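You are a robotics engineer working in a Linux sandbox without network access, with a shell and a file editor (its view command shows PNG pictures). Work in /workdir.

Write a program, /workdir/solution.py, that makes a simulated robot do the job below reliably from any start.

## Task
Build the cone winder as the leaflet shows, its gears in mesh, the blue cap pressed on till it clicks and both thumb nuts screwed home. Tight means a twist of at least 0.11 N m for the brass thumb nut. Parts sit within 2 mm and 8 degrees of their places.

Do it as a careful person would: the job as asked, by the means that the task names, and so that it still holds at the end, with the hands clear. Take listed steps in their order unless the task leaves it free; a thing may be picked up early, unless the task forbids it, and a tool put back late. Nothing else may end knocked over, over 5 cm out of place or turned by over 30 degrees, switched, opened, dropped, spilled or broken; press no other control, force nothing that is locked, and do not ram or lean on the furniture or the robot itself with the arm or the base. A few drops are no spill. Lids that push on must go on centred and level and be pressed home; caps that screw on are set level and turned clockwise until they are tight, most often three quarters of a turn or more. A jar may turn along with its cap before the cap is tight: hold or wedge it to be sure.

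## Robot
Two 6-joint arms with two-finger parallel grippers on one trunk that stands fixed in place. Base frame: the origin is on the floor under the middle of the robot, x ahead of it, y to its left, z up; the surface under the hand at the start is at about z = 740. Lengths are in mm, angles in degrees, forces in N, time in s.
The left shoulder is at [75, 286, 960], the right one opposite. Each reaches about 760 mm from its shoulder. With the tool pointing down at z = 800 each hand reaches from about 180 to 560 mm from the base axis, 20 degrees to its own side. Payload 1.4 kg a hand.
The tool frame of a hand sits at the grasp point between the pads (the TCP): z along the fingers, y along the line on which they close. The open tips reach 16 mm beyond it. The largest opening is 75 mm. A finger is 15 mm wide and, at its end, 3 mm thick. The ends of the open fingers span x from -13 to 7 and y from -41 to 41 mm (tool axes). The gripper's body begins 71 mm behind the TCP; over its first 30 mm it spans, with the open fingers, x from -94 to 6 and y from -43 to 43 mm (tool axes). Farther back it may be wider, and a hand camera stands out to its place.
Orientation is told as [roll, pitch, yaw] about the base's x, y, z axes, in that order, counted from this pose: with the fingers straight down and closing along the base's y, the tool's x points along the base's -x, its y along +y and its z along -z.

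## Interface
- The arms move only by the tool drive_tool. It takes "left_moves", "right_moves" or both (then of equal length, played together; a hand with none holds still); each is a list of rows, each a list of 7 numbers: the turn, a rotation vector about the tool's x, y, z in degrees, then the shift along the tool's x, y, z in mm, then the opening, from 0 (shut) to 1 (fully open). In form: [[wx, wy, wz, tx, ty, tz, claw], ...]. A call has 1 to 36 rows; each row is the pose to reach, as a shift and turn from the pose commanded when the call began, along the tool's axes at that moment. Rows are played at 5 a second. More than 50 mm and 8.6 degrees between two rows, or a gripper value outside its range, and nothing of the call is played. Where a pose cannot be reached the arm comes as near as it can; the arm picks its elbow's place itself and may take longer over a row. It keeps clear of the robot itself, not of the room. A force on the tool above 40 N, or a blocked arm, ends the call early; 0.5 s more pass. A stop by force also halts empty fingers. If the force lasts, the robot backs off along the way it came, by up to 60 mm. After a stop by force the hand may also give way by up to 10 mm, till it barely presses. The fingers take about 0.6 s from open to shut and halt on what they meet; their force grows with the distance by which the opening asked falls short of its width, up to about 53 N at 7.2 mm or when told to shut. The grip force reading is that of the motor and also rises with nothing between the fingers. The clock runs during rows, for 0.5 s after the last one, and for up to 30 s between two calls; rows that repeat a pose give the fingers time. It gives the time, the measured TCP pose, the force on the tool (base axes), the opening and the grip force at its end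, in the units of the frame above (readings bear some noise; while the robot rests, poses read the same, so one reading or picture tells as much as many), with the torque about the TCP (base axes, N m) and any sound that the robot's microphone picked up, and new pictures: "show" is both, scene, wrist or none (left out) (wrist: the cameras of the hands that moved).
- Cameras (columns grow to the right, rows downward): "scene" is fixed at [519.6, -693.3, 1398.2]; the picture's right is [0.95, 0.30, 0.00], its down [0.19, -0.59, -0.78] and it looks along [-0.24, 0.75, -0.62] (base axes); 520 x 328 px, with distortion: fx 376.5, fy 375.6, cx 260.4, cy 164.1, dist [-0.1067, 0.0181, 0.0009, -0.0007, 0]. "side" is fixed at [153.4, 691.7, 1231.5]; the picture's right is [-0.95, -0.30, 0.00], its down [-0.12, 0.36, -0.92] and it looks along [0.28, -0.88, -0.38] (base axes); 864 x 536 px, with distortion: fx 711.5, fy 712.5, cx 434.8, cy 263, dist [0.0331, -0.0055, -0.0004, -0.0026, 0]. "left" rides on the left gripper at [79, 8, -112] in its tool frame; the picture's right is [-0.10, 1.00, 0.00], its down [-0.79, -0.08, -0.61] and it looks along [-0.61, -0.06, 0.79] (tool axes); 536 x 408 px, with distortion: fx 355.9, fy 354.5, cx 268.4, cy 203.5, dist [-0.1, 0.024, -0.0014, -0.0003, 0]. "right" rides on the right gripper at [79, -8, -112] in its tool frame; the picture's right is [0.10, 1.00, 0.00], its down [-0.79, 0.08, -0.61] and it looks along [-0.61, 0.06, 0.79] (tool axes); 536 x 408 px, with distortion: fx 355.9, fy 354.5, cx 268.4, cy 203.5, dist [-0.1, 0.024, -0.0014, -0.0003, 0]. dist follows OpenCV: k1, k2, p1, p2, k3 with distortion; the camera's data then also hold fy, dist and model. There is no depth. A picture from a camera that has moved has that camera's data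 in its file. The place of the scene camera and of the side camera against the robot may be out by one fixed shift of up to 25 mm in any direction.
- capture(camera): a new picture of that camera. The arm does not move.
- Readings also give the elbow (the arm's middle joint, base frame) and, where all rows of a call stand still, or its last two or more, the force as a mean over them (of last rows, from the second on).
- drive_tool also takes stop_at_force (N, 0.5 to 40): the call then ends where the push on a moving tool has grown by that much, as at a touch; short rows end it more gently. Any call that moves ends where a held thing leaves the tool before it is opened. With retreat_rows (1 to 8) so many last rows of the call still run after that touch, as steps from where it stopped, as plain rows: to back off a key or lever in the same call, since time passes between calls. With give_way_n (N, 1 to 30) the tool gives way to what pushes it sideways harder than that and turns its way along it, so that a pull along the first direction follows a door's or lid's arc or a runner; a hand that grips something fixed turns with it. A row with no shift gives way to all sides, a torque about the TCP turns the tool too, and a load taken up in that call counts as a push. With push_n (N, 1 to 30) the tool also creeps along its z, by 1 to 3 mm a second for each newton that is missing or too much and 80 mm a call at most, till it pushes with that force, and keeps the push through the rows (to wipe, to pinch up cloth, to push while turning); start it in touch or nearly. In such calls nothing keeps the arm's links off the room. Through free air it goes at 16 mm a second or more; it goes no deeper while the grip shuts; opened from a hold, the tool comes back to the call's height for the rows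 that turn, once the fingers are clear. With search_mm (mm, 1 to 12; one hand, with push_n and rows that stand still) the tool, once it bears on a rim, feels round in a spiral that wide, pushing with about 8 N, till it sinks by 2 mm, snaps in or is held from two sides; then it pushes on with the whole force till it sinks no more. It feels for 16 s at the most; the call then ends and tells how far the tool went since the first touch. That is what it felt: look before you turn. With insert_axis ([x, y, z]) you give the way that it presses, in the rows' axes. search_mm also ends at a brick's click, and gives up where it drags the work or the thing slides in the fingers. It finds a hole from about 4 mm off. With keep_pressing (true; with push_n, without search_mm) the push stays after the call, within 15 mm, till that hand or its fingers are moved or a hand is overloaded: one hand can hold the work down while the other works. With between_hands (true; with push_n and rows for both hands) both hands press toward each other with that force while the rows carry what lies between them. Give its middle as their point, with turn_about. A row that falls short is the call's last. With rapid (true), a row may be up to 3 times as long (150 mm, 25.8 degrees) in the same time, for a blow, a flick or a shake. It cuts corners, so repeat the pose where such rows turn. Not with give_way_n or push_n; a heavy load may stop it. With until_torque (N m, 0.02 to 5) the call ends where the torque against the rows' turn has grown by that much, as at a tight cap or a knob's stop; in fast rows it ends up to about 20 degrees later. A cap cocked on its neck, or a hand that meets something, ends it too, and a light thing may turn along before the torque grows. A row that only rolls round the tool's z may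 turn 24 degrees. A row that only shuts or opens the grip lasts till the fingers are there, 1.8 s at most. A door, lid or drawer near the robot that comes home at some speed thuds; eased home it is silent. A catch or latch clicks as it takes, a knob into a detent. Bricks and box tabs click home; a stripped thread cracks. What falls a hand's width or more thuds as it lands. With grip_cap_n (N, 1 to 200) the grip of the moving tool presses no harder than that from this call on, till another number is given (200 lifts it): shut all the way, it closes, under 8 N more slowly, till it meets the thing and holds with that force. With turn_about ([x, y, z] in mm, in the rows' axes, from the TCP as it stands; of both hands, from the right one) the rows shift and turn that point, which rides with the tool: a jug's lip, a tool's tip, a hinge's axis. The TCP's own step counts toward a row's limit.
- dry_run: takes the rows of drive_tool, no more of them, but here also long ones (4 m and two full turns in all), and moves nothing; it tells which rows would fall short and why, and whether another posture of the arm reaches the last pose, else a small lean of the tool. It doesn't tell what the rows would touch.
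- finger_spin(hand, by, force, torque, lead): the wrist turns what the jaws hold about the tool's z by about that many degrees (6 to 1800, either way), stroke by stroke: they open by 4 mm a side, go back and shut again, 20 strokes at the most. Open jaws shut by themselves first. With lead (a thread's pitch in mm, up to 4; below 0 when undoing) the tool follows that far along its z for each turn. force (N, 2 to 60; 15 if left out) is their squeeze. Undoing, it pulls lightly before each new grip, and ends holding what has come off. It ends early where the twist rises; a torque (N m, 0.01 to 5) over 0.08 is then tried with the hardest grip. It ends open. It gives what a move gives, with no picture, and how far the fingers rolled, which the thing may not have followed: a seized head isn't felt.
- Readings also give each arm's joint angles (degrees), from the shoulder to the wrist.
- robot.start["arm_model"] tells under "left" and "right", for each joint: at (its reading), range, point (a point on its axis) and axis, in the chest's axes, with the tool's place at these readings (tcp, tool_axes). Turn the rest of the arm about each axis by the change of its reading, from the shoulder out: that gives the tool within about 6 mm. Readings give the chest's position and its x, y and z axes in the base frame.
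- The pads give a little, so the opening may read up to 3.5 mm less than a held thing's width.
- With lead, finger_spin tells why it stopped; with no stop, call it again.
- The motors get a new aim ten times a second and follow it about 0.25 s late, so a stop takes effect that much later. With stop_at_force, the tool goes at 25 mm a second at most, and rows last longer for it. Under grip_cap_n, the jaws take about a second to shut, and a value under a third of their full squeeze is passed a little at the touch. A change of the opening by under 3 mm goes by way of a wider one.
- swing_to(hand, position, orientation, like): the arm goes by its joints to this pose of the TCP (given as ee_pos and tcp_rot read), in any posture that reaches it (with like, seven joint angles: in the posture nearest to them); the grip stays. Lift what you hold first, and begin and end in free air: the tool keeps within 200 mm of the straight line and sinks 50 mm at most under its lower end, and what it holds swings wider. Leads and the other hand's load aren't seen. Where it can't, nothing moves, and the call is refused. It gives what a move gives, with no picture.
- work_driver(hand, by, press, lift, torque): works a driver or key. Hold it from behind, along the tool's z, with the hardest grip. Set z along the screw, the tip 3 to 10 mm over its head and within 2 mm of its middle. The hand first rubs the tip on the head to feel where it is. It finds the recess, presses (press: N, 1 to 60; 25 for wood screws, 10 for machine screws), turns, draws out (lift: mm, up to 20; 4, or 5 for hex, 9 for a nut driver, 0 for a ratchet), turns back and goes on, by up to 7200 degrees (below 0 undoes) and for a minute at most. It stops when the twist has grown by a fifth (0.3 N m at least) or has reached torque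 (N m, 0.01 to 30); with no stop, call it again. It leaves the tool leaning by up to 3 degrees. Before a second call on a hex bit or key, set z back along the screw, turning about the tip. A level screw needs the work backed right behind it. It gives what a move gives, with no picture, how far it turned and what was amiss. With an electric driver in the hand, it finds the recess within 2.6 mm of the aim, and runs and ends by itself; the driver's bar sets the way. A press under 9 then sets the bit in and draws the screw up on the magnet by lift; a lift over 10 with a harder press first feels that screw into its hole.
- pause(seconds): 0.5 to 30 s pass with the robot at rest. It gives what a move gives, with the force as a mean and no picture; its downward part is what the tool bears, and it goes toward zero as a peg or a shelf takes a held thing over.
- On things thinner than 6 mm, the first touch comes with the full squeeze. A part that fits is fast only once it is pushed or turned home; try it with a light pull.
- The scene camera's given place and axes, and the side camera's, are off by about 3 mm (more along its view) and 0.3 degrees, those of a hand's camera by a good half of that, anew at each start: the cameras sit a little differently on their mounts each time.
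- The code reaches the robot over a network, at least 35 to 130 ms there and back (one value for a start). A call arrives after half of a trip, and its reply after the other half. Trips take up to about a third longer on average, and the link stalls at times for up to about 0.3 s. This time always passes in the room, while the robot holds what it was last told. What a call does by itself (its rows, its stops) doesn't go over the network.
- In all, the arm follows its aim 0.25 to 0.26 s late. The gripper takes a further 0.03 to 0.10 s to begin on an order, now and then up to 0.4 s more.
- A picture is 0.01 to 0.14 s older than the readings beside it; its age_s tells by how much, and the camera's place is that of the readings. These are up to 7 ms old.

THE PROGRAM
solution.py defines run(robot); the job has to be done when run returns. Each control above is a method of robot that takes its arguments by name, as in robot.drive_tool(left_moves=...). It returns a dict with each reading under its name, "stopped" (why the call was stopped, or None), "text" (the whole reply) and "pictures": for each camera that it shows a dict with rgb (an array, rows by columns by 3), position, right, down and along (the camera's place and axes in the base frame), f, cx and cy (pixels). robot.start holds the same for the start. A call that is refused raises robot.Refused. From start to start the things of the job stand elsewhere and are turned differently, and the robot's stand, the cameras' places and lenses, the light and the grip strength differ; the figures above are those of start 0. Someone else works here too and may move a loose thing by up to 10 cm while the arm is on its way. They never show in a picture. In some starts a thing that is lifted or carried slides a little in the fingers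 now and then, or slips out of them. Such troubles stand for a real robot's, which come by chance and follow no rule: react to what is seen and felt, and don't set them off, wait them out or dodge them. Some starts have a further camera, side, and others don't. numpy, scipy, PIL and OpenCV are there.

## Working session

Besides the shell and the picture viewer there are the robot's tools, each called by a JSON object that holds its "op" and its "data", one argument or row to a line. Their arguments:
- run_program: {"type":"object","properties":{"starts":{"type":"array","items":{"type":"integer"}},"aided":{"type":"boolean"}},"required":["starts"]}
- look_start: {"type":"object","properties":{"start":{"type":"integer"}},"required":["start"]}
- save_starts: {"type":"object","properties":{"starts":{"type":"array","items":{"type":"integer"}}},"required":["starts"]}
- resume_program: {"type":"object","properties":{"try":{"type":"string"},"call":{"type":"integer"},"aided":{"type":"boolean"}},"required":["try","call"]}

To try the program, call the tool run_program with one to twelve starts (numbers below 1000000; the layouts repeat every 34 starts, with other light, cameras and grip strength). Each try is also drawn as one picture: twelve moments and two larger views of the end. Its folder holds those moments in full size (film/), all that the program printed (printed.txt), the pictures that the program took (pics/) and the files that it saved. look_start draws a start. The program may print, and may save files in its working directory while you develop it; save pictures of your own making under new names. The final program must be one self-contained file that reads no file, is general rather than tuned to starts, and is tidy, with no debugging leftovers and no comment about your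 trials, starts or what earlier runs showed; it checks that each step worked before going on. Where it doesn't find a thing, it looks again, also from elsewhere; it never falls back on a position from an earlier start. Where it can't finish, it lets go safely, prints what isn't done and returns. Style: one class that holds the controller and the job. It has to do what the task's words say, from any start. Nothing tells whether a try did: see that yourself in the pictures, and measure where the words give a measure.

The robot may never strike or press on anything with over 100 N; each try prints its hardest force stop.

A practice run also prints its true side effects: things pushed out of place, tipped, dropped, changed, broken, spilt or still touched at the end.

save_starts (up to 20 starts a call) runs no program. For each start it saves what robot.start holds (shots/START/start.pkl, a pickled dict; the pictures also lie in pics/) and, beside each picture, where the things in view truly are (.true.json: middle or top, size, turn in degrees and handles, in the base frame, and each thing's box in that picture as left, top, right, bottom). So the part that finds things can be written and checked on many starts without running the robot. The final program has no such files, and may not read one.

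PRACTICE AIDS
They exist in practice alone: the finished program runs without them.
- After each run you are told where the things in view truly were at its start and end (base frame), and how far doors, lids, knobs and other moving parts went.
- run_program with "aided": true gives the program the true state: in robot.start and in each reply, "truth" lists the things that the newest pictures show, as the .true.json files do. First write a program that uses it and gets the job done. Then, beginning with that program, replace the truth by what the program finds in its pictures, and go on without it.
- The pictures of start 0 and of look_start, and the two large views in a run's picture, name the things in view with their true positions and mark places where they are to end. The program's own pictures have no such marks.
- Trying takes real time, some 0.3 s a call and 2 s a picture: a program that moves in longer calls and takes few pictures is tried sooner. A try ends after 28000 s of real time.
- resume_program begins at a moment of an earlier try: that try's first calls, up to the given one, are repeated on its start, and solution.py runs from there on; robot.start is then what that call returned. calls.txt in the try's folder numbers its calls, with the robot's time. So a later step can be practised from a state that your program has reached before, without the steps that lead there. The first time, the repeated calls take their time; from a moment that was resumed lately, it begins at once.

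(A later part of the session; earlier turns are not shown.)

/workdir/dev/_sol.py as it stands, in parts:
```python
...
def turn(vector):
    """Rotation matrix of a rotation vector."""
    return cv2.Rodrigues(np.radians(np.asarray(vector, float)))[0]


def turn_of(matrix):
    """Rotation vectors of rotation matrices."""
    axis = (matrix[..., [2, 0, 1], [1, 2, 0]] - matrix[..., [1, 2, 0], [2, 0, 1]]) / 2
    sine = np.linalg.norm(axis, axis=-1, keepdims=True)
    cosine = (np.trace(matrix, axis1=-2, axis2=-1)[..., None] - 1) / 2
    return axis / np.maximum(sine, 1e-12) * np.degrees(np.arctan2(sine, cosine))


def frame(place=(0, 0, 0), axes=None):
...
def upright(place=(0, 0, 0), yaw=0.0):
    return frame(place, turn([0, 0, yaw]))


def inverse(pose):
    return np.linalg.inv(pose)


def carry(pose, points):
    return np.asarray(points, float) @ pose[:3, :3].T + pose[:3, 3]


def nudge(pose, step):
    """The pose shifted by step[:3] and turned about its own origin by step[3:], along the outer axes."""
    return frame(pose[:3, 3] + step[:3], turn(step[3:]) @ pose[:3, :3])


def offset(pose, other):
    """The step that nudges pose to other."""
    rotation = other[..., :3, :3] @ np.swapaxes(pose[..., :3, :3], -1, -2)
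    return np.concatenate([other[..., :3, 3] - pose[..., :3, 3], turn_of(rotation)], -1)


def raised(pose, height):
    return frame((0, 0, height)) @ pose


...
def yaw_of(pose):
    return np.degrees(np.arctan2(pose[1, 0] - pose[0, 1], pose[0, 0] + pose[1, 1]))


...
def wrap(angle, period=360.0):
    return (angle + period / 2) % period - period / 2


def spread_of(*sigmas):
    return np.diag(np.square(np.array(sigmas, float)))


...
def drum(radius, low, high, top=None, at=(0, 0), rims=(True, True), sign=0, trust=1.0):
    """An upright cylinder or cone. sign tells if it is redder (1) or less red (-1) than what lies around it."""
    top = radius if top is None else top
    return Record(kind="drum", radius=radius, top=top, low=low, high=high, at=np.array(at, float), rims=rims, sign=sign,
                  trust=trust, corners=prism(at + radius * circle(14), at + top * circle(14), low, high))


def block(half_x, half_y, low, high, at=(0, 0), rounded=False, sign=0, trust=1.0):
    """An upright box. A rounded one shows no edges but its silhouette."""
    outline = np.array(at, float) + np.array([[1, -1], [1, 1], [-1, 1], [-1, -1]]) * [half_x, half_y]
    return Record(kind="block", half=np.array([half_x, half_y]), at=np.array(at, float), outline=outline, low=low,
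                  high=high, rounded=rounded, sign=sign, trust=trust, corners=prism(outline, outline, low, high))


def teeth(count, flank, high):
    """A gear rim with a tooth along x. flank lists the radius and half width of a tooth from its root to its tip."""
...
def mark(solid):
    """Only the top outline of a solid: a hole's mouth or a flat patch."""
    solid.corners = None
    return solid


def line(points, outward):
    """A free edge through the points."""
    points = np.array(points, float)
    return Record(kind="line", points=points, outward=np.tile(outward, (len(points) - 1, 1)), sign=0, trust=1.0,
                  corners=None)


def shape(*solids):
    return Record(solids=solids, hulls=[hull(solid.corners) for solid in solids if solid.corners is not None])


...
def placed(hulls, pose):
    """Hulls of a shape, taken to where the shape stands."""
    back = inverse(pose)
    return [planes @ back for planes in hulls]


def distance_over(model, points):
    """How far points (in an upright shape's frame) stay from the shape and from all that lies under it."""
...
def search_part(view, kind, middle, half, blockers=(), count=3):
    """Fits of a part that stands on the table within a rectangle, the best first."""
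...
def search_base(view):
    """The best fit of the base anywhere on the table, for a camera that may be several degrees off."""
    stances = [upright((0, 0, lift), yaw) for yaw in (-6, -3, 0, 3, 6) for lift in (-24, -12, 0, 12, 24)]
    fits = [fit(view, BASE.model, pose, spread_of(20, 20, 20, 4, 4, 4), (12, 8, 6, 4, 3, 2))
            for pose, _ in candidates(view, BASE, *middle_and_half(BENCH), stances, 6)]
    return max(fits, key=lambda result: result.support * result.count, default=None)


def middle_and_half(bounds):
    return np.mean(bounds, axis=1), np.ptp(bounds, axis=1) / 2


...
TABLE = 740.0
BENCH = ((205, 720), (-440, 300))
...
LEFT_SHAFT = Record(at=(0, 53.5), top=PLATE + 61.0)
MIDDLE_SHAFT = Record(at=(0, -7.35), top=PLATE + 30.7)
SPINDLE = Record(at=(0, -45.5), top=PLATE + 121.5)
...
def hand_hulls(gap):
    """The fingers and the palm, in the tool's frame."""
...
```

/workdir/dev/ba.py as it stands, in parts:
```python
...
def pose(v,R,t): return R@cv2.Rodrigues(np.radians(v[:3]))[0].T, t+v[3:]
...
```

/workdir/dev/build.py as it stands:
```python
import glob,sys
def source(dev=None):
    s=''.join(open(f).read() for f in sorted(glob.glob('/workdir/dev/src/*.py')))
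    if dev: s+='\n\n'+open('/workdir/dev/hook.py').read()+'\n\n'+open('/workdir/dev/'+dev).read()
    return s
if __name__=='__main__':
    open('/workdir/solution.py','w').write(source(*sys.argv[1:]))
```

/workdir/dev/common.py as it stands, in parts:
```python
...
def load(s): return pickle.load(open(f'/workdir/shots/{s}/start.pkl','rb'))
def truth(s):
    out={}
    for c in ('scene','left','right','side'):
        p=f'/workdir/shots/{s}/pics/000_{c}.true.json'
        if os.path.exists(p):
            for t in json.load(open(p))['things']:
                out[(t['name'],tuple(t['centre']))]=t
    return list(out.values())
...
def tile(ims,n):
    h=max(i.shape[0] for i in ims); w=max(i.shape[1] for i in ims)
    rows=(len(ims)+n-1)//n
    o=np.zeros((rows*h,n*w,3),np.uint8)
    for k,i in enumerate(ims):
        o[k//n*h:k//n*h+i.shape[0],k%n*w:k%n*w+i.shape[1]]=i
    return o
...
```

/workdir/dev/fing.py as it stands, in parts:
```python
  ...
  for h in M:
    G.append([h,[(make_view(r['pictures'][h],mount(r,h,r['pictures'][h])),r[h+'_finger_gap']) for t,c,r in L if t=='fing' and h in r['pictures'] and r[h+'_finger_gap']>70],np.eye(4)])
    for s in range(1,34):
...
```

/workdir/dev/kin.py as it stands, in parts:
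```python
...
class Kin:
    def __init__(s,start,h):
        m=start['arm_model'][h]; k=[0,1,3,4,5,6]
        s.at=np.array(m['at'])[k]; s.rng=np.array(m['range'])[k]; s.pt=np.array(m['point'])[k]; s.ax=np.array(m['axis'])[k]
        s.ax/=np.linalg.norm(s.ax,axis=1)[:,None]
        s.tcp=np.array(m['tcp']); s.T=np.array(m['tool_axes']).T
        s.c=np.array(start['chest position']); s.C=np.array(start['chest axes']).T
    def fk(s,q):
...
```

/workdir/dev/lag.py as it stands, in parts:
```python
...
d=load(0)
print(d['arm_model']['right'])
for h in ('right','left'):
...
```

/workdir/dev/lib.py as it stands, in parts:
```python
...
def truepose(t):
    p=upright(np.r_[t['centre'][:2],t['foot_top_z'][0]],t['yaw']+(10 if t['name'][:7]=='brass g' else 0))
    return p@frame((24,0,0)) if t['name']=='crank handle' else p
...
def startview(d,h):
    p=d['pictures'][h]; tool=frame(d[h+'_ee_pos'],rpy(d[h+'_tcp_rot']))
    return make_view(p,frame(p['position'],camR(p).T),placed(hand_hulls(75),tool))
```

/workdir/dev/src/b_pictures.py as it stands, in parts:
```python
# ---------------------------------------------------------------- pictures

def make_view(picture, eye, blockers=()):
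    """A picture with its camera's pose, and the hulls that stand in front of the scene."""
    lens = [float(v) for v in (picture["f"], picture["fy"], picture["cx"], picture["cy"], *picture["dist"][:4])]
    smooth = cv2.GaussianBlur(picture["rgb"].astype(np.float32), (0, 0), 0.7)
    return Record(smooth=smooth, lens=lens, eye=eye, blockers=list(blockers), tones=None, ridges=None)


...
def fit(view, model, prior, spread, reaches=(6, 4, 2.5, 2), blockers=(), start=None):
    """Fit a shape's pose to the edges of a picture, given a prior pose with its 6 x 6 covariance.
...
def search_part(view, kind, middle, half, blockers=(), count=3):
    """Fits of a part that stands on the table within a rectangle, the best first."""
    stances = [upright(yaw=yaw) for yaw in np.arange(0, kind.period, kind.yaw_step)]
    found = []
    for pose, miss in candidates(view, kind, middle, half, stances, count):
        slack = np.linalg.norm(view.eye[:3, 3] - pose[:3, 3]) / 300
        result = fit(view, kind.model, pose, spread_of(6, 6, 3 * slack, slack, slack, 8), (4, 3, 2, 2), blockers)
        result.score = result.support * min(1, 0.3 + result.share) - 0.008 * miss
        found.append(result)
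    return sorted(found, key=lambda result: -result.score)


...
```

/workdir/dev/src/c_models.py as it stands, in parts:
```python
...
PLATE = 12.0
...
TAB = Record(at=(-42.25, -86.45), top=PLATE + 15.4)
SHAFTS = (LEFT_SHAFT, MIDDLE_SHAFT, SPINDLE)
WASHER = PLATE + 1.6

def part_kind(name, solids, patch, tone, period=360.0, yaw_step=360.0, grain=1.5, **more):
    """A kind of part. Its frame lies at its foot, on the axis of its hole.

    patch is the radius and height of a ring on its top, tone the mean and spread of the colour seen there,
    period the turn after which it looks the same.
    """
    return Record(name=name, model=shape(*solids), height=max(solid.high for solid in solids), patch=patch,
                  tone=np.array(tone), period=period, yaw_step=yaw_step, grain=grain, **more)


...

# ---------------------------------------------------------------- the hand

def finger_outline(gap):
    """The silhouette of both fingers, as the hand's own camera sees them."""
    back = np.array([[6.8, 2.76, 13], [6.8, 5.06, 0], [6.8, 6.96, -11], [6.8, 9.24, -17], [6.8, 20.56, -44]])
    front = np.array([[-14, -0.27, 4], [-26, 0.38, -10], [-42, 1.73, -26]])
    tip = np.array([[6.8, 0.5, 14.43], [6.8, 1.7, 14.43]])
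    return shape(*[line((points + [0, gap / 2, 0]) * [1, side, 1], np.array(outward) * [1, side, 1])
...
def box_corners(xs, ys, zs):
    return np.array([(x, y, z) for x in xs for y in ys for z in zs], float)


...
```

```bash
cd /workdir/dev; python - <<'E'
s=open('src/c_models.py').read()
a=s.index('def part_kind(')
b=s.index('# ---------------------------------------------------------------- the hand')
s=s[:a]+'''def part_kind(name, solids, patch, tone, grip=None, period=360.0, yaws=(0,), grain=1.5):
    """A kind of part. Its frame lies at its foot, on the axis of its hole.

    patch is the radius and height of a ring on its top and tone the mean and spread of the colour seen there.
    period is the turn after which it fits again, yaws are the turns at which it is sought.
    """
    return Record(name=name, model=shape(*solids), height=max(solid.high for solid in solids), patch=patch,
                  tone=np.array(tone), grip=grip, period=period, yaws=yaws, grain=grain)


def grip(width, floor, at=(0, 0), yaws=None):
    """Where a part is held: its width there, the height of the finger tips, and the turns that flats allow."""
    return Record(width=width, floor=floor, at=at, yaws=yaws)


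def bore(height, radius=4.1):
    return mark(drum(radius, 0, height))


BASE = part_kind(
    "base",
    [block(59.8, 104.95, 0, PLATE - 2.35, at=(0, -2.75), rounded=True, sign=-1, trust=0.5),
     mark(block(6.17, 37.9, 0, PLATE, at=(-49.2, 17.3), sign=1)),
     block(3.0, 7.03, PLATE, TAB.top, at=TAB.at, trust=0.4),
     *[mark(drum(3.8, 0, PLATE + 0.5, at=at, sign=1, trust=0.6))
       for at in ((-50.25, 92.6), (50.25, 92.6), (50.25, -98.6), (-50.25, -48.4))],
     *[mark(drum(10.15, 0, WASHER, at=shaft.at, sign=1)) for shaft in SHAFTS],
     *[drum(3.95, WASHER, shaft.top, at=shaft.at, rims=(False, False), trust=0.4) for shaft in SHAFTS]],
    patch=(32, PLATE), tone=((-0.45, -0.31, -0.2), (0.25, 0.045, 0.04)), grain=3.0)
SMALL_GEAR = part_kind(
    "small gear",
    [teeth(12, [(11.6, 2.0), (15, 1.7), (17.2, 0.7)], 9.4), drum(11.1, 9.4, 32.6), block(7.72, 7.72, 32.6, 42.8),
     bore(42.8, 4.0)],
    patch=(6, 25), tone=((-0.16, -0.11, -0.21), (0.25, 0.03, 0.045)),
    grip=grip(22.2, 24), period=90, yaws=np.arange(0, 90, 7.5))
BRASS_GEAR = part_kind(
    "brass gear",
    [teeth(18, [(19.1, 2.0), (22.5, 1.67), (24.8, 0.77)], 8.9), drum(10.1, 8.9, 17.9), bore(17.9)],
    patch=(15, 9), tone=((-0.35, 0.06, 0.27), (0.35, 0.03, 0.07)),
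    grip=grip(20.2, 10.5), period=20, yaws=(0, 5, 10, 15))
LARGE_GEAR = part_kind(
    "large gear",
    [teeth(30, [(34.1, 1.96), (37.5, 1.66), (39.8, 0.76)], 9.5), drum(12.1, 9.5, 33.8), block(7.95, 7.95, 33.8, 45.0),
     bore(45.0)],
    patch=(27, 9.5), tone=((-0.4, 0.58, -0.23), (0.3, 0.09, 0.05)),
    grip=grip(24.2, 20), period=180, yaws=(0, 3, 6, 9))
CRANK = part_kind(
    "crank",
    [block(13.05, 13.05, 0, 11.8), mark(block(8.35, 8.35, 0, 11.8)), block(23.8, 9.0, 0, 8.0, at=(-36.85, 0)),
     drum(8.55, 8, 47.1, at=(-50.3, 0), rims=(True, False)),
     drum(8.55, 47.1, 52.5, 4.8, at=(-50.3, 0), rims=(False, True))],
    patch=(11, 11.8), tone=((-0.62, -0.14, -0.26), (0.2, 0.03, 0.04)),
    grip=grip(17.1, 24, at=(-50.3, 0)), yaws=np.arange(0, 360, 5))
CONE_PLATE = part_kind(
    "cone plate", [drum(26.0, 0, 12.2), mark(block(8.2, 8.2, 0, 12.2))],
    patch=(18, 12), tone=((-0.4, 0.13, 0.02), (0.3, 0.025, 0.035)),
    grip=grip(52, 3), period=90, yaws=np.arange(0, 90, 10))
CAP = part_kind(
    "blue cap", [drum(8.5, 0, 12.8)],
    patch=(4, 12.8), tone=((-0.2, -0.45, -0.72), (0.3, 0.07, 0.08)), grip=grip(17, 4), period=0)
CONE = part_kind(
    "cone", [drum(20.0, 4.5, 60, 11.4), bore(60, 4.0)],
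    patch=(6, 35), tone=((0.08, 0.025, 0.05), (0.25, 0.035, 0.03)), grip=grip(29, 40), period=0)
NUT = part_kind(
    "thumb nut", [drum(13, 1.0, 13.2), bore(13.6, 4.5)],
    patch=(9, 13.5), tone=((-0.14, 0.05, 0.31), (0.35, 0.03, 0.08)), grip=grip(26, 3.5), period=0)
GUIDE = part_kind(
    "yarn guide",
    [block(15, 10.8, 0, 17.3), drum(5.2, 17.3, 75, rims=(True, False)), block(9.5, 3.5, 75, 93.5, trust=0.0)],
    patch=(9, 17), tone=((-0.62, -0.29, -0.21), (0.2, 0.05, 0.04)),
    grip=grip(30, 6, yaws=(90, -90)), period=180, yaws=np.arange(0, 180, 10))
KINDS = (LARGE_GEAR, CAP, CONE_PLATE, BRASS_GEAR, CRANK, GUIDE, SMALL_GEAR, CONE, NUT, NUT)
SLAB = shape(block(120, 435, 0, 882, at=(52, 0)))


'''+s[b:]
s+='''def hand_points(gap):
    """Points on the hand's surface in the tool's frame: those of the fingers and those of its body."""
    fingers = []
    for z in np.linspace(16, -62, 17):
        front = np.interp(z, (-58, -43, -30, -20, 0, 16), (-94, -67, -47, -35, -17, -4))
        thick = np.interp(z, (-48, -12, 0, 16), (23.5, 7.2, 5.0, 2.3))
        share = np.linspace(0, 1, int((6.8 - front) / 8) + 3)
        fingers += [(6.8 + (front - 6.8) * k, thick + (min(thick, 5 + 8 * (z < -50)) - thick) * k, z) for k in share]
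        fingers += [(6.8, 0, z), (front, 0, z), (6.8, thick / 2, z)]
    fingers = np.vstack([(np.array(fingers) + [0, gap / 2, 0]) * [1, side, 1] for side in (-1, 1)])
    across = np.linspace(-43, 43, 13)
    body = [box_corners((7, -4, -15, -75, -85, -94), across, [-62]), box_corners(range(-69, -15, 7), across, [-71]),
            box_corners((7, -94), across, (-80, -101)), box_corners((-20, -45, -70), (-43, 43), (-85, -101)),
            box_corners((-15, -73, -125), (-29, 0, 29), (-140, -190)), box_corners(range(0, 70, 10), [0], [-120]),
            box_corners((68, 88, 108), (-22, 0, 22), (-104, -122, -142))]
    return fingers, np.vstack(body)


def hand_pose(point, yaw, tilt):
    """The tool's pose with the pads' middle at a point, heading along yaw and the fingers tilted outward."""
    axes = turn([0, 0, yaw]) @ turn([0, -tilt, 0]) @ np.diag([-1.0, 1.0, -1.0])
    return frame(np.asarray(point, float) - axes @ PAD, axes)


def grip_pose(kind, pose, yaw, tilt):
    """The tool's pose that holds a part which stands at a pose."""
    lowest = 6 * np.cos(np.radians(tilt)) + 5.4 * np.sin(np.radians(tilt))
    return hand_pose(carry(pose, [*kind.grip.at, 0]) + [0, 0, kind.grip.floor + lowest], yaw, tilt)


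def heading_of(tool):
    return np.degrees(np.arctan2(-tool[0, 1], tool[1, 1]))


def tilt_of(tool):
    return np.degrees(np.arctan2(tool[2, 0], -tool[2, 2]))


'''
s=s.replace('''the hand

def finger_outline''','''the hand

PAD = np.array([1.4, 0.0, 10.0])
WIDEST = 75.0


def finger_outline''')
open('src/c_models.py','w').write(s)
s=open('src/b_pictures.py').read()
s=s.replace("np.arange(0, kind.period, kind.yaw_step)","kind.yaws")
open('src/b_pictures.py','w').write(s)
E
cat > src/d_arms.py <<'E'
# ---------------------------------------------------------------- the arms

JOINTS = [0, 1, 3, 4, 5, 6]
FRICTION = np.array([0.2, 0.6, 0.55, 0.45, 0.3, 0.35])
LINK_MASSES = np.array([0, 1.2, 1.0, 0.45, 0.4, 0.7])
# The errors of an arm, as mean and spread: joint zeros, sag per N m, backlash, the tool's seat,
# the arm's own place, and a last small error that changes with the posture.
ERROR_MEAN = np.r_[np.zeros(6), 0, 0, 0, 0.6, 0.2, 0, -0.2, 0, 0, 0, -0.1, -0.05, np.zeros(15)]
LOCAL_SPREAD = np.r_[[0.5] * 3, [0.12] * 3]
ERROR_SPREAD = np.r_[[2.0] * 6, 0.01, 0.1, 0.15, 0.4, 0.4, 0.01, 0.12, 0.03, 0.05, 0.05, 0.1, 0.1,
                     [0.8] * 3, [0.2] * 3, 20, 20, 1.5, LOCAL_SPREAD]


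def read_pose(reply, side):
    roll, pitch, yaw = reply[side + "_tcp_rot"]
    axes = turn([0, 0, yaw]) @ turn([0, pitch, 0]) @ turn([roll, 0, 0]) @ np.diag([-1.0, 1.0, -1.0])
    return frame(reply[side + "_ee_pos"], axes)


def camera_pose(picture):
    return frame(picture["position"], np.c_[picture["right"], picture["down"], picture["along"]])


def make_arm(start, side):
    model = start["arm_model"][side]
    points, axes = np.array(model["point"])[JOINTS], np.array(model["axis"])[JOINTS]
    axes /= np.linalg.norm(axes, axis=1)[:, None]
    twists = np.zeros((6, 4, 4))
    twists[:, :3, :3] = np.cross(np.eye(3), axes[:, None])
    twists[:, :3, 3] = np.cross(points, axes)
    reading = read_pose(start, side)
    mount = inverse(reading) @ camera_pose(start["pictures"][side])
    return Record(side=side, outward=1 if side == "left" else -1, points=points, axes=axes, twists=twists,
                  chest=frame(start["chest position"], np.transpose(start["chest axes"])),
                  zero=np.array(model["at"])[JOINTS], limits=np.array(model["range"])[JOINTS],
                  flange=frame(model["tcp"], np.transpose(model["tool_axes"])), given_mount=mount, mount=mount,
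                  joints=np.array(model["at"])[JOINTS], command=reading, sides=np.zeros(6), opening=WIDEST,
                  gap=WIDEST, errors=ERROR_MEAN.copy(), spread=spread_of(*ERROR_SPREAD), last_look=np.zeros(6),
                  calibrated=False, parked=False, held=None)


def forward(arm, joints):
    """The tool's pose for joint angles (or arrays of them), with the joints' places and axes."""
    motion = np.broadcast_to(arm.chest, np.shape(joints)[:-1] + (4, 4))
    angles = np.radians(joints - arm.zero)[..., None, None]
    points, axes = [], []
    for k, twist in enumerate(arm.twists):
        points.append(motion[..., :3, :3] @ arm.points[k] + motion[..., :3, 3])
        axes.append(motion[..., :3, :3] @ arm.axes[k])
        angle = angles[..., k, :, :]
        motion = motion @ (np.eye(4) + np.sin(angle) * twist + (1 - np.cos(angle)) * (twist @ twist))
    return motion @ arm.flange, np.stack(points, -2), np.stack(axes, -2)


def solve(arm, poses, joints=None):
    """Joint angles that bring the tool to the poses, or as near as it gets."""
    if joints is None:
        place = poses[..., :2, 3] - arm.points[0, :2]
        bearing = np.degrees(np.arctan2(place[..., 1], place[..., 0]))
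        roll = wrap(bearing - np.degrees(np.arctan2(-poses[..., 0, 1], poses[..., 1, 1])))
        joints = np.stack(np.broadcast_arrays(bearing, 35.0, 90.0, 35.0, 90.0, roll), -1)
    for _ in range(25):
        tools, points, axes = forward(arm, joints)
        miss = offset(tools, poses) * [1, 1, 1, 4, 4, 4]
        if np.abs(miss).max() < 0.005:
            break
        slope = np.concatenate([np.radians(np.cross(axes, tools[..., None, :3, 3] - points)), 4 * axes], -1)
        step = np.linalg.solve(slope @ np.swapaxes(slope, -1, -2) + 0.01 * np.eye(6), slope @ miss[..., None])[..., 0]
        joints = joints + step * 20 / np.maximum(np.abs(step).max(-1, keepdims=True), 20)
        joints[..., 2] = np.maximum(joints[..., 2], 18)
    return joints


def weight_torques(arm, joints):
    tools, points, axes = forward(arm, joints)
    middles = points.copy()
    middles[..., 1:3, :] = (points[..., 1:3, :] + points[..., 2:4, :]) / 2
    middles[..., 3:5, :] = points[..., 4:6, :]
    middles[..., 5, :] = (tools @ [-35, 0, -110, 1])[..., :3]
    borne = np.triu(np.ones((6, 6))) * LINK_MASSES
    levers = borne @ middles - borne.sum(1)[:, None] * points
    return (axes * np.cross(levers, [0, 0, -9.81e-3])).sum(-1)


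def small_motions(steps):
    poses = np.zeros(steps.shape[:-1] + (4, 4)) + np.eye(4)
    cross = np.cross(np.eye(3), np.radians(steps[..., None, 3:]))
    poses[..., :3, :3] += cross + cross @ cross / 2
    poses[..., :3, 3] = steps[..., :3]
    return poses


def true_tool(arm, joints=None, sides=None, errors=None):
    """Where the tool truly is when the joints read so, after moving toward these sides."""
    joints = arm.joints if joints is None else joints
    sides = arm.sides if sides is None else sides
    errors = arm.errors if errors is None else errors
    bent = joints + errors[..., :6] + errors[..., 6:12] * weight_torques(arm, joints) + errors[..., 12:18] * sides
    tools = forward(arm, bent)[0] @ small_motions(errors[..., 18:24] + errors[..., 27:33])
    tools[..., :3, 3] += errors[..., 24:27]
    return tools


def aim(arm, poses, sides=0.0, joints=None):
    """The joint readings at which the tool truly has the poses."""
    joints = solve(arm, poses, joints)
    for _ in range(2):
        joints = solve(arm, poses @ inverse(true_tool(arm, joints, sides)) @ forward(arm, joints)[0], joints)
    return joints


def strain(arm, poses):
    """A cost for each pose that grows as the arm nears its full stretch or a joint's end; above 100 out of reach."""
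    joints = aim(arm, poses)
    points = forward(arm, joints)[1]
    full = np.linalg.norm(np.diff(arm.points[1:4], axis=0), axis=1).sum()
    stretch = np.linalg.norm(points[..., 3, :] - points[..., 1, :], axis=-1) / full
    room = np.minimum(joints - arm.limits[:, 0], arm.limits[:, 1] - joints).min(-1)
    missed = np.abs(offset(true_tool(arm, joints, 0.0), poses)).max(-1) > 0.5
    return (np.interp(stretch, (0.9, 0.96, 0.985, 0.99), (0, 1, 5, 200)) + np.interp(room, (3, 5, 15), (200, 3, 0))
            + 200 * missed)


def between(start, end, step_mm=45.0, step_deg=8.0):
    """Evenly spaced poses from after start up to end."""
    step = offset(start, end)
    count = max(1, int(np.ceil(max(np.linalg.norm(step[:3]) / step_mm, np.linalg.norm(step[3:]) / step_deg))))
    return [nudge(start, step * k / count) for k in range(1, count + 1)]


E
cat > cal2.py <<'E'
from lib import *
L=pickle.load(open('../runs/004_start0/log.pkl','rb')); d=load(0)
base=upright((466,-27,740))
for mode in ('tcp','cam','joints','mean'):
  for h in ('left','right'):
    arm=make_arm(d,h); f=fit(make_view(d['pictures'][h],arm.mount),finger_outline(74.8),np.eye(4),spread_of(1.7,1.7,1.7,.17,.17,.17),(5,3,2),start=frame((-1,0,2))); arm.mount=inverse(f.pose)@arm.mount
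    g,poses=pickle.load(open('ba2.pkl','rb')); V=[(c,r) for t,c,r in L if r['pictures']]; D=[]
    for (c,r),(R,t) in zip(V,poses):
        if h not in r['pictures']: continue
        qj=np.array(r[h+'_joint angles'])[JOINTS]; q1=solve(arm,read_pose(r,h),qj); q2=solve(arm,camera_pose(r['pictures'][h])@inverse(arm.given_mount),qj)
        q={'tcp':q1,'cam':q2,'joints':qj,'mean':(q1+q2)/2}[mode]
        D.append((q,np.tanh((solve(arm,frame(*c[h]),qj)-q1)/.15),base@frame((0,0,12))@frame(t,R.T)@inverse(arm.mount)))
    Q,S,T=map(np.array,zip(*D))
    from scipy.optimize import least_squares
    e=lambda x:offset(true_tool(arm,Q,S,np.r_[x,np.zeros(6)]),T)
    x=least_squares(lambda x:np.r_[(e(x)/[.3,.3,.3,.1,.1,.1]).ravel(),(x-ERROR_MEAN[:27])/ERROR_SPREAD[:27]],np.zeros(27),loss='soft_l1').x
    print(mode,h,np.sqrt((e(x)**2).mean(0)),x[:6],x[6:12],x[12:18],x[18:])
E
python cal2.py
```

```text
tcp left [0.56 0.33 0.38 0.07 0.06 0.09] [-0.51  0.21  0.6   0.35 -0.87 -1.32] [-0.   -0.   -0.12  0.44  0.33  0.  ] [-0.22 -0.03  0.04 -0.04 -0.12  0.  ] [ 0.03  0.14 -0.38 -0.09 -0.03  0.    0.73  0.23 -1.14]
tcp right [0.27 0.39 0.54 0.08 0.07 0.15] [-0.33 -0.28  0.78  1.56 -0.88  0.52] [-0.    0.02 -0.11  0.8   0.27 -0.  ] [-0.21 -0.02  0.02  0.01 -0.1  -0.06] [ 0.24  0.17  0.3  -0.08 -0.21 -0.    8.6  -2.74 -2.17]
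cam left [0.52 0.32 0.44 0.06 0.06 0.09] [-0.37  0.24  0.72  0.39 -0.87 -1.19] [-0.   -0.02 -0.12  0.5   0.39  0.  ] [-0.22 -0.02  0.06 -0.02 -0.12 -0.  ] [-0.21  0.09 -0.61 -0.13  0.01  0.01  1.68  1.09 -2.07]
cam right [0.25 0.37 0.5  0.07 0.07 0.14] [-0.39 -0.49  0.79  1.6  -0.93  0.42] [-0.    0.02 -0.09  0.77  0.25  0.  ] [-0.22 -0.01  0.02  0.01 -0.11 -0.06] [ 0.69 -0.65  0.34 -0.03 -0.22  0.03  9.47 -1.7  -3.02]
joints left [0.49 0.31 0.49 0.07 0.06 0.08] [-0.53  0.31  0.3   0.3  -0.95 -1.34] [ 0.   -0.02 -0.04  0.45  0.5   0.  ] [-0.22 -0.03  0.02 -0.03 -0.13 -0.01] [ 0.44  0.46 -0.45 -0.18 -0.04 -0.01  1.32 -0.04 -1.38]
joints right [0.33 0.44 0.58 0.07 0.08 0.15] [-0.31 -0.4   0.87  1.58 -0.88  0.53] [-0.    0.02 -0.12  0.77  0.3   0.  ] [-0.19 -0.01  0.02 -0.   -0.12 -0.08] [ 0.2   0.09  0.43 -0.08 -0.18  0.    8.62 -2.41 -2.56]
mean left [0.54 0.32 0.41 0.06 0.06 0.09] [-0.44  0.23  0.67  0.36 -0.87 -1.26] [ 0.   -0.01 -0.12  0.47  0.36  0.  ] [-0.22 -0.03  0.05 -0.03 -0.12  0.  ] [-0.09  0.11 -0.48 -0.11 -0.01  0.01  1.2   0.63 -1.58]
mean right [0.25 0.37 0.52 0.08 0.07 0.15] [-0.36 -0.39  0.76  1.58 -0.91  0.47] [-0.    0.02 -0.1   0.79  0.26  0.  ] [-0.21 -0.01  0.02  0.01 -0.1  -0.06] [ 0.47 -0.23  0.33 -0.06 -0.22  0.02  9.05 -2.21 -2.57]
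```

```bash
cd /workdir/dev; cat > src/e_job.py <<'E'
# ---------------------------------------------------------------- the job

TILTS = np.arange(0, 46, 5.0)
HEADINGS = np.arange(-126, 127, 6.0)


class Trouble(Exception):
    """A step didn't work out."""


class WinderBuilder:
    def __init__(self, robot):
        self.robot = robot
        self.arms = [make_arm(robot.start, side) for side in ("right", "left")]
        self.base = None
        self.parts = [Record(kind=kind, pose=None, seated=False) for kind in KINDS]
        self.reply = robot.start

    # ------------------------------------------------------------ moving

    def take_readings(self, reply):
        self.reply = reply
        for arm in self.arms:
            arm.joints = solve(arm, read_pose(reply, arm.side), np.array(reply[arm.side + "_joint angles"])[JOINTS])
            arm.gap = reply[arm.side + "_finger_gap"]

    def play(self, arm, commands, opening=None, **options):
        """Command the tool through poses, one a row. Returns why the robot stopped early, or None."""
        arm.opening = arm.opening if opening is None else opening
        path = []
        for command in commands:
            path += between(path[-1] if path else arm.command, command)
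        for first in range(0, len(path), 36):
            some, back = path[first:first + 36], inverse(arm.command)
            rows = [[*turn_of(step[:3, :3]).tolist(), *step[:3, 3].tolist(), float(arm.opening / WIDEST)]
                    for step in (back @ pose for pose in some)]
            self.take_readings(self.robot.drive_tool(**{arm.side + "_moves": rows}, **options))
            arm.command = some[-1]
            if self.reply["stopped"] or np.abs(solve(arm, arm.command, arm.joints) - arm.joints).max() > 6:
                self.anchor(arm)
                return self.reply["stopped"] or "the arm fell short"
        return None

    @staticmethod
    def anchor(arm):
        """Take the commanded pose to lie as far ahead of the readings as friction makes it in free air."""
        arm.command = forward(arm, arm.joints + FRICTION * arm.sides)[0]

    def follow(self, arm, path, opening=None, **options):
        """Move through joint readings, one a row, leading each joint by its friction."""
        leads, last = [], solve(arm, arm.command, arm.joints) - FRICTION * arm.sides
        for joints in path:
            arm.sides = np.clip(arm.sides + (joints - last) / 0.2, -1, 1)
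            leads.append(joints + FRICTION * arm.sides)
            last = joints
        return self.play(arm, forward(arm, np.array(leads))[0], opening, **options)

    def glide(self, arm, pose, opening=None, step=15.0, **options):
        """Move the tool along a straight line."""
        poses = np.array(between(true_tool(arm), pose, step))
        path = aim(arm, poses, arm.sides, np.tile(arm.joints, (len(poses), 1)))
        return self.follow(arm, path, opening, **options)

    def settle(self, arm, pose, opening=None, tolerance=0.5):
        """Come to a pose exactly, arriving with every joint moving as it will on the way down from there."""
        goal = aim(arm, pose, 0.0, arm.joints)
        drift = aim(arm, raised(pose, -6), 0.0, goal) - goal
        sides = np.where(np.abs(drift) > 0.1, np.sign(drift), 1.0)
        goal = aim(arm, pose, sides, goal)
        run_up = sides * np.maximum(np.abs(drift), 0.6)
        for _ in range(4):
            if self.follow(arm, [goal - run_up * share for share in (1, 1, 0.6, 0.25, 0, 0)], opening):
                raise Trouble(f"the {arm.side} hand was held up")
            self.anchor(arm)
            miss = offset(true_tool(arm), pose)
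            if np.linalg.norm(miss[:3] * [1, 1, 0.6]) < tolerance and np.abs(miss[3:]).max() < tolerance:
                break

    def grasp(self, arm, opening, force=200):
        """Move the fingers only."""
        self.play(arm, [arm.command], opening, grip_cap_n=force)

    def travel(self, arm, goal, opening=None):
        """Go to a pose over everything that stands in the way, and no higher."""
        for other in self.arms:
            if other is not arm and not other.parked:
                self.park(other)
        self.cross(arm, goal, opening)
        arm.parked = False

    def park(self, arm):
        self.cross(arm, hand_pose((290, 400 * arm.outward, 960), 10 * arm.outward, 0), None)
        arm.parked = True

    def cross(self, arm, goal, opening):
        gap = arm.gap if arm.held or opening is None else max(arm.gap, opening)
        start = true_tool(arm)
        wanted = 12 if arm.calibrated else 40
        options = []
        for level in np.arange(min(start[2, 3], goal[2, 3]), max(start[2, 3], goal[2, 3], 1000) + 1, 15):
            ends = [self.reachable_over(arm, pose, level) for pose in (start, goal)]
            first, last = aim(arm, np.array(ends))
            count = int(max(np.abs(last - first).max() / 7, np.linalg.norm(offset(*ends)[:3]) / 35)) + 1
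            across = np.linspace(first, last, count + 1)
            room = self.clearance(true_tool(arm, np.linspace(first, last, 3 * count + 1)), gap, arm.held).min()
            options.append((min(room, wanted), -level, ends, across))
            if room >= wanted:
                break
        _, _, ends, across = max(options, key=lambda option: option[:2])
        path = [*aim(arm, np.array(between(start, ends[0], 25))), *across[1:]]
        path += [*aim(arm, np.array(between(ends[1], goal, 20)))] if ends[1] is not goal else []
        if self.follow(arm, path, opening):
            raise Trouble(f"the {arm.side} arm was held up on its way")

    @staticmethod
    def reachable_over(arm, pose, level):
        """The pose raised toward a level as far as the arm reaches."""
        lifts = np.linspace(level - pose[2, 3], 0, 9)
        if lifts[0] < 1:
            return pose
        poses = np.array([raised(pose, lift) for lift in lifts])
        return next(iter(poses[strain(arm, poses) < 100]), pose)

    # ------------------------------------------------------------ room for the hand

    def standing(self, but=None):
        """The shapes and poses of all known things that rest on the table or on the base."""
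        held = [arm.held.part for arm in self.arms if arm.held]
        things = [(part.kind.model, part.pose) for part in self.parts
                  if part.pose is not None and all(part is not other for other in (but, *held))]
        return things + ([(BASE.model, self.base)] if self.base is not None else [])

    def clearance(self, tools, gap, held=None, but=None):
        """The least distance of the hand, and of what it holds, from all things, for an array of tool poses."""
        fingers, body = hand_points(gap)
        load = [carry(held.pose, solid.corners) for solid in held.part.kind.model.solids
                if solid.corners is not None] if held else []
        local = np.vstack([body, fingers, *load]).astype(np.float32)
        points = local @ np.swapaxes(tools[:, :3, :3], 1, 2).astype(np.float32) + tools[:, None, :3, 3].astype(np.float32)
        least = np.minimum(points[:, :len(body), 2].min(1) - TABLE - 30, distance_over(SLAB, points).min(1))
        lowest, highest = points.min((0, 1)), points.max((0, 1))
        for model, pose in self.standing(but):
            if np.all((pose[:2, 3] > lowest[:2] - 130) & (pose[:2, 3] < highest[:2] + 130)):
                flat = inverse(upright(pose[:3, 3], yaw_of(pose)))
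                least = np.minimum(least, distance_over(model, carry(flat, points)).min(1))
        return least

    def awkwardness(self, arm, part, pose, lift, spare):
        """A cost for each tilt and heading with which an arm may hold a part at a pose and rise from there."""
        kind = part.kind
        tools = np.array([grip_pose(kind, pose, yaw, tilt) for tilt in TILTS for yaw in HEADINGS])
        cost = np.maximum(strain(arm, tools), strain(arm, frame((0, 0, lift)) @ tools) / 2)
        able = cost < 100
        if able.any():
            room = self.clearance(tools[able], kind.grip.width + spare, but=part)
            body = carry(inverse(pose), np.swapaxes(tools[able, :3] @ np.c_[hand_points(0)[1], np.ones(len(hand_points(0)[1]))].T, 1, 2))
            room = np.minimum(room, distance_over(kind.model, body).min(1))
            cost[able] += np.interp(room, (-3, 0, 2, 5, 12), (200, 30, 8, 2.5, 0))
        return cost.reshape(len(TILTS), len(HEADINGS))

    def plan(self, part, seat, lift, arms=None):
        """The cheapest way to take a part and set it on a seat with one grip."""
        kind, plans = part.kind, []
        for arm in arms or self.arms:
            taking = self.awkwardness(arm, part, part.pose, kind.height - kind.grip.floor + 25, 12)
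            setting = self.awkwardness(arm, part, seat.pose, lift, 5)
            twist = yaw_of(seat.pose) - yaw_of(part.pose)
            twists = np.arange(-240, 241, 6.0) if not seat.period else twist + seat.period * np.arange(
                -(400 // seat.period), 400 // seat.period + 1)
            firsts = HEADINGS if kind.grip.yaws is None else wrap(yaw_of(part.pose) + np.array(kind.grip.yaws))
            lasts = firsts[:, None] + twists
            for tilt, take, put in zip(TILTS, taking, setting):
                cost = (np.interp(firsts, HEADINGS, take, 200, 200)[:, None] + np.interp(lasts, HEADINGS, put, 200, 200)
                        + (np.abs(firsts[:, None]) + np.abs(lasts)) / 100 + (tilt / 30) ** 2)
                row, column = np.unravel_index(np.argmin(cost), cost.shape)
                plans.append(Record(cost=cost[row, column], arm=arm, tilt=tilt, first=firsts[row],
                                    last=lasts[row, column]))
        return min(plans, key=lambda plan: plan.cost)

    # ------------------------------------------------------------ seeing

    def calibrate_camera(self, arm, picture):
        """Find where the camera sits on the hand, from the outline of the open fingers."""
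        view, outline = make_view(picture, arm.given_mount), finger_outline(arm.gap)
        best = max((fit(view, outline, np.eye(4), spread_of(1.7, 1.7, 1.7, 0.17, 0.17, 0.17), (5, 3, 2), start=frame(step))
                    for step in box_corners(*[(-2.5, 0, 2.5)] * 3)), key=lambda result: result.support)
        arm.mount = inverse(best.pose) @ arm.given_mount
        return best.support > 0.6

    def blockers(self, but=None):
        return [planes for model, pose in self.standing(but) if model is not BASE.model or but is not BASE
                for planes in placed(model.hulls, pose)]

    def aim_view(self, view):
        """Set a view's camera where the arm's present calibration puts it."""
        view.tool = true_tool(view.arm, view.joints, view.sides)
        self.shift_view(view, view.tool)

    @staticmethod
    def shift_view(view, tool):
        view.tool, view.eye, view.blockers = tool, tool @ view.arm.mount, placed(hand_hulls(view.gap), tool)

    def look(self, arm, touching=False):
        """Take a picture. Where it shows the base, that corrects the camera's pose and, in free air, the arm's errors."""
        picture = self.robot.capture(camera=arm.side)["pictures"][arm.side]
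        arm.joints = solve(arm, camera_pose(picture) @ inverse(arm.given_mount), arm.joints)
        view = make_view(picture, None)
        view.arm, view.joints, view.sides, view.gap, view.on_base = arm, arm.joints, arm.sides, arm.gap, False
        kept = np.exp(-np.abs(arm.joints - arm.last_look).max() / 30)
        fade = np.r_[np.ones(27), np.full(6, kept)]
        arm.errors, arm.last_look = arm.errors * fade, arm.joints
        arm.spread = arm.spread * np.outer(fade, fade) + spread_of(*np.zeros(27), *LOCAL_SPREAD) * (1 - kept ** 2)
        self.aim_view(view)
        start = None
        if not arm.calibrated:
            found = search_base(view)
            if found is None or found.support < 0.55 or found.count < 50:
                return view
            if self.base is None:
                self.base = self.level_base(view, found.pose)
            start = found.pose
        self.sight_base(view, start, touching)
        return view

    @staticmethod
    def level_base(view, seen):
        """Where the base stands, given that it lies level on the table and that the camera errs mostly at the wrist."""
        wrist = carry(view.tool, [-44, 0, -200])
        return upright([*(wrist + seen[:3, :3].T @ (seen[:3, 3] - wrist))[:2], TABLE])

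    def sight_base(self, view, start, touching):
        arm = view.arm
        trials = arm.errors + np.vstack([np.zeros(33), np.eye(33) * 0.01])
        tools = true_tool(arm, view.joints, view.sides, trials)
        slope = offset(self.base, tools[0] @ inverse(tools[1:]) @ self.base).T / 0.01
        loose = spread_of(3, 3, 3, 0.6, 0.6, 0.6) if touching else spread_of(0.2, 0.2, 0.2, 0.04, 0.04, 0.04)
        spread = slope @ arm.spread @ slope.T + loose
        blockers = self.blockers(BASE)
        if arm.held:
            blockers += placed(arm.held.part.kind.model.hulls, view.tool @ arm.held.pose)
        reaches = (3, 2) if start is not None else (8, 5, 3, 2)
        result = fit(view, BASE.model, self.base, spread, reaches, blockers, start)
        if result.support < 0.55 and result.share > 0.15 and start is None:
            steps = [np.r_[step, 0, 0, 0] for step in box_corners((-4, 0, 4), (-4, 0, 4), [0])]
            result = max((fit(view, BASE.model, self.base, 4 * spread, (6, 4, 2.5, 2), blockers, nudge(self.base, step))
                          for step in steps), key=lambda result: result.count)
        view.base_fit = result
        if result.support < 0.5 or result.count < 15:
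            return
        if not touching:
            gain = arm.spread @ slope.T @ np.linalg.inv(spread)
            arm.errors = arm.errors + gain @ offset(self.base, result.pose)
            arm.spread = arm.spread - gain @ (spread - result.spread) @ gain.T
            arm.calibrated = True
        view.on_base = True
        self.shift_view(view, self.base @ inverse(result.pose) @ view.tool)

    def viewpoint(self, arm, point, height, tilt=0.0):
        """A pose, as near to the given tilt as the arm reaches, whose camera has a point in the clear part of its picture."""
        bearing = np.degrees(np.arctan2(*(np.asarray(point[:2]) - arm.points[0, :2])[::-1]))
        poses = []
        for lean in np.arange(tilt, 41, 5):
            pose = hand_pose((0, 0, 0), np.clip(bearing, -35, 35), lean)
            eye, ray = (pose @ arm.mount)[:3, 3], pose[:3, :3] @ turn([0, -24, 0])[:, 2]
            poses.append(frame(point - ray * height / -ray[2] - eye) @ pose)
        return poses[int(np.argmin(strain(arm, np.array(poses)) + 0.3 * np.arange(len(poses))))]

    def survey(self, parts):
        """Look over the table with both hands till the parts have been seen from two places."""
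        spots = [(0, 480, -90, 0), (1, 480, 0, 0), (1, 340, 110, -10), (0, 350, -210, -10), (0, 500, -250, 0),
                 (0, 320, -40, -10), (1, 520, 140, 0), (1, 330, -20, -10), (0, 560, -100, 0), (1, 560, 20, 0)]
        views, sightings = [], []
        for part in parts:
            part.pose = None
        for index, x, y, tilt in spots:
            arm = self.arms[index]
            self.travel(arm, self.viewpoint(arm, np.array([x, y, TABLE]), 320, tilt), 0)
            views.append(self.look(arm))
            while views and all(arm.calibrated for arm in self.arms):
                view = views.pop()
                if not view.on_base:
                    self.aim_view(view)
                for kind in {part.kind.name: part.kind for part in parts if part.pose is None}.values():
                    sightings += [(kind, found) for found in search_part(view, kind, *middle_and_half(BENCH), self.blockers(), 4)]
                self.identify(parts, sightings, 0.85)
            if all(part.pose is not None for part in parts):
                return
        if not all(arm.calibrated for arm in self.arms):
            raise Trouble("the base wasn't found")
        self.identify(parts, sightings, 0.45)

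    def identify(self, parts, sightings, needed):
        """Give each part the free place that its sightings speak for most, if their scores add up to enough."""
        for part in parts:
            if part.pose is not None:
                continue
            found = [result for kind, result in sightings
                     if kind is part.kind and result.score > 0.3 and self.is_free(result.pose[:3, 3])]
            groups = [[other for other in found if np.linalg.norm(offset(one.pose, other.pose)[:2]) < 10] for one in found]
            best = max(groups, key=lambda group: sum(result.score - 0.1 for result in group), default=[])
            if sum(result.score for result in best) > needed:
                pose = max(best, key=lambda result: result.score).pose
                part.pose = upright([*pose[:2, 3], TABLE], yaw_of(pose))

    def is_free(self, place):
        return all(distance_over(model, carry(inverse(pose), [[*place[:2], TABLE - 50]]))[0] > 4
                   for model, pose in self.standing())

    def locate(self, view, part, reach):
        """Find a loose part near its last place. Returns the fit, or None."""
        blockers = self.blockers(part)
        found = search_part(view, part.kind, part.pose[:2, 3], (reach, reach), blockers)
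        if not found or found[0].score < 0.3:
            return None
        pose = upright([*found[0].pose[:2, 3], TABLE], yaw_of(found[0].pose))
        spread = spread_of(4, 4, 1.2, 0.3, 0.3, 4)
        starts = [pose @ upright(yaw=yaw) for yaw in (range(0, 180, 12) if part.kind is LARGE_GEAR else [0])]
        return max((fit(view, part.kind.model, start, spread, (5, 3, 2), blockers) for start in starts),
                   key=lambda result: result.support)

    def see_held(self, view, spread):
        """Measure how the held part sits in the fingers. Returns the fit."""
        held = view.arm.held
        prior = view.tool @ held.pose
        axes = np.kron(np.eye(2), turn([0, 0, heading_of(view.tool)]))
        result = fit(view, held.part.kind.model, prior, axes @ spread @ axes.T, (6, 4, 2.5, 2), self.blockers())
        if result.support > 0.3:
            held.pose = inverse(view.tool) @ result.pose
        return result

    # ------------------------------------------------------------ taking a part

    def pick(self, part, plan, force):
        """Take a loose part as planned and lift it a little."""
        arm, kind = plan.arm, part.kind
        opening = min(kind.grip.width + 14, WIDEST)
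        over = kind.height - kind.grip.floor + 8
        twist = plan.first - yaw_of(part.pose)

        def target():
            heading = plan.first if kind.grip.yaws is None else plan.first + wrap(yaw_of(part.pose) + twist - plan.first, 180)
            return grip_pose(kind, part.pose, heading, plan.tilt)

        self.travel(arm, raised(target(), over + 20), opening)
        found = self.locate(self.look(arm), part, 25)
        if found is None:
            raise Trouble(f"the {kind.name} isn't where it was")
        part.pose = found.pose
        self.settle(arm, raised(target(), over), tolerance=0.8)
        self.glide(arm, target(), step=8)
        view = self.look(arm)
        found = fit(view, kind.model, part.pose, spread_of(2, 2, 0.7, 0.2, 0.2, 2), (6, 4, 2.5, 2), self.blockers(part))
        part.pose = found.pose
        self.note("at grip", found.support, offset(view.tool, target()))
        self.grasp(arm, 0, force)
        arm.held = Record(part=part, pose=inverse(view.tool) @ part.pose)
        self.glide(arm, raised(true_tool(arm), 20), step=8)
        result = self.see_held(self.look(arm), spread_of(0.7, 2, 0.7, 1, 1.5, 3))
        self.note("held", arm.gap, result.support, offset(part.pose, view.tool @ arm.held.pose))

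    def note(self, *things):
        pass

    def seat(self, at, height, yaw=0.0, period=0):
        return Record(pose=self.base @ upright((*at, height), yaw), period=period)

    def begin(self):
        for arm in self.arms:
            self.calibrate_camera(arm, self.robot.start["pictures"][arm.side])
        self.survey(self.parts)


def run(robot):
    WinderBuilder(robot).build()
E
cat > planall.py <<'E'
from lib import *
import sys,time
B=pickle.load(open('bases.pkl','rb')); B={s:np.array([min((466.5,517,567.5),key=lambda v:abs(v-b[0])),min((-27,-77,-127),key=lambda v:abs(v-b[1]))]) for s,b in B.items()}
B.update({4:(567.5,-27),12:(517,-27),24:(567.5,-27),29:(517,-27)})
class R: pass
def world(s):
    r=R(); r.start=load(s); w=WinderBuilder(r); w.base=upright((*B[s],740)); T=[t for t in truth(s) if t['name'] in KINDS]
    for p in w.parts:
        t=next(t for t in T if KINDS[t['name']] is p.kind); T.remove(t); p.pose=truepose(t)
    return w
if __name__=='__main__':
  for s in map(int,sys.argv[1:]):
    w=world(s); P=lambda k:next(p for p in w.parts if p.kind is k and not p.seated); t0=time.time(); out=[]
    for k,seat,top in ((SMALL_GEAR,w.seat(SPINDLE.at,WASHER),SPINDLE.top),(BRASS_GEAR,w.seat(MIDDLE_SHAFT.at,WASHER,0,20),MIDDLE_SHAFT.top),(LARGE_GEAR,w.seat(LEFT_SHAFT.at,WASHER,0,90),LEFT_SHAFT.top),
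        (CRANK,w.seat(LEFT_SHAFT.at,WASHER+33.8,-90,360),LEFT_SHAFT.top),(CAP,w.seat(MIDDLE_SHAFT.at,WASHER+18),MIDDLE_SHAFT.top),(CONE_PLATE,w.seat(SPINDLE.at,WASHER+32.6,10,90),SPINDLE.top),(CONE,w.seat(SPINDLE.at,WASHER+44.8),SPINDLE.top),
        (NUT,w.seat(LEFT_SHAFT.at,WASHER+45.8),LEFT_SHAFT.top),(NUT,w.seat(SPINDLE.at,WASHER+104.8),SPINDLE.top),(GUIDE,w.seat(TAB.at,PLATE,90,180),TAB.top)):
        p=P(k); pl=w.plan(p,seat,740+top-seat.pose[2,3]+20); p.pose=seat.pose; p.seated=True
        out.append('%s %s%2.0f %4.0f %4.0f %5.1f'%(k.name[:7],pl.arm.side[0],pl.tilt,pl.first,pl.last,pl.cost))
    print(s,B[s],'%.0fs'%(time.time()-t0),'\n   '+' | '.join(out[:5])+'\n   '+' | '.join(out[5:]),flush=True)
E
export OMP_NUM_THREADS=1 OPENBLAS_NUM_THREADS=1; python planall.py 0 2 10 19 23
```

```text
0 [466.5 -27. ] 16s 
   small g r40    0    0   2.6 | brass g r10    6   71   2.1 | large g l15  -12    1   0.9 | crank l10    0   25   0.5 | blue ca r10   72   54   5.2
   cone pl r30   60   39   2.0 | cone r20    0    0   0.5 | thumb n l15    0    0   3.9 | thumb n r15   60    0   3.2 | yarn gu r40  -34    0  10.3
2 [ 567.5 -127. ] 14s 
   small g r40    0    0   2.6 | brass g r40  -12   -7   8.1 | large g l40  -18  -31   3.9 | crank l40  -12   -7   2.3 | blue ca r30  -30   -6   5.3
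   cone pl r30   18   39   1.6 | cone r30    0    0   1.2 | thumb n r30    0    0   4.7 | thumb n r25    0    0   3.3 | yarn gu r40   -5    0  10.0
10 [567.5 -27. ] 15s 
   small g r40    0    0   2.6 | brass g r40   60   -7   9.5 | large g l35    0   -6   2.1 | crank l30    0    2   1.3 | blue ca r35   12    0   5.5
   cone pl r30    6   40   1.9 | cone r35    0    6   1.8 | thumb n l35    0    0   5.1 | thumb n r30    0   12   3.8 | yarn gu r40   31    0  10.3
19 [517 -77] 18s 
   small g r40    6    0   2.7 | brass g r10    0   80   3.7 | large g l30   18  -36   2.2 | crank l25    0  -23   1.1 | blue ca r 0    0  126   5.1
   cone pl r30   36   37   1.7 | cone r25  -48    0   1.3 | thumb n r25  -48    0   4.9 | thumb n r20    0    0   2.9 | yarn gu r40  -33    0  10.3
23 [517 -77] 15s 
   small g r40    0    0   2.6 | brass g r10    6   73   4.8 | large g l30    0  -16   1.9 | crank l25    0  -18   1.0 | blue ca r30    0   -6   5.0
   cone pl r30  -36  -37   1.8 | cone r25  -60    0   1.4 | thumb n r25  -36    0   4.8 | thumb n r20    0    0   2.9 | yarn gu r40  -24    0  10.2
```

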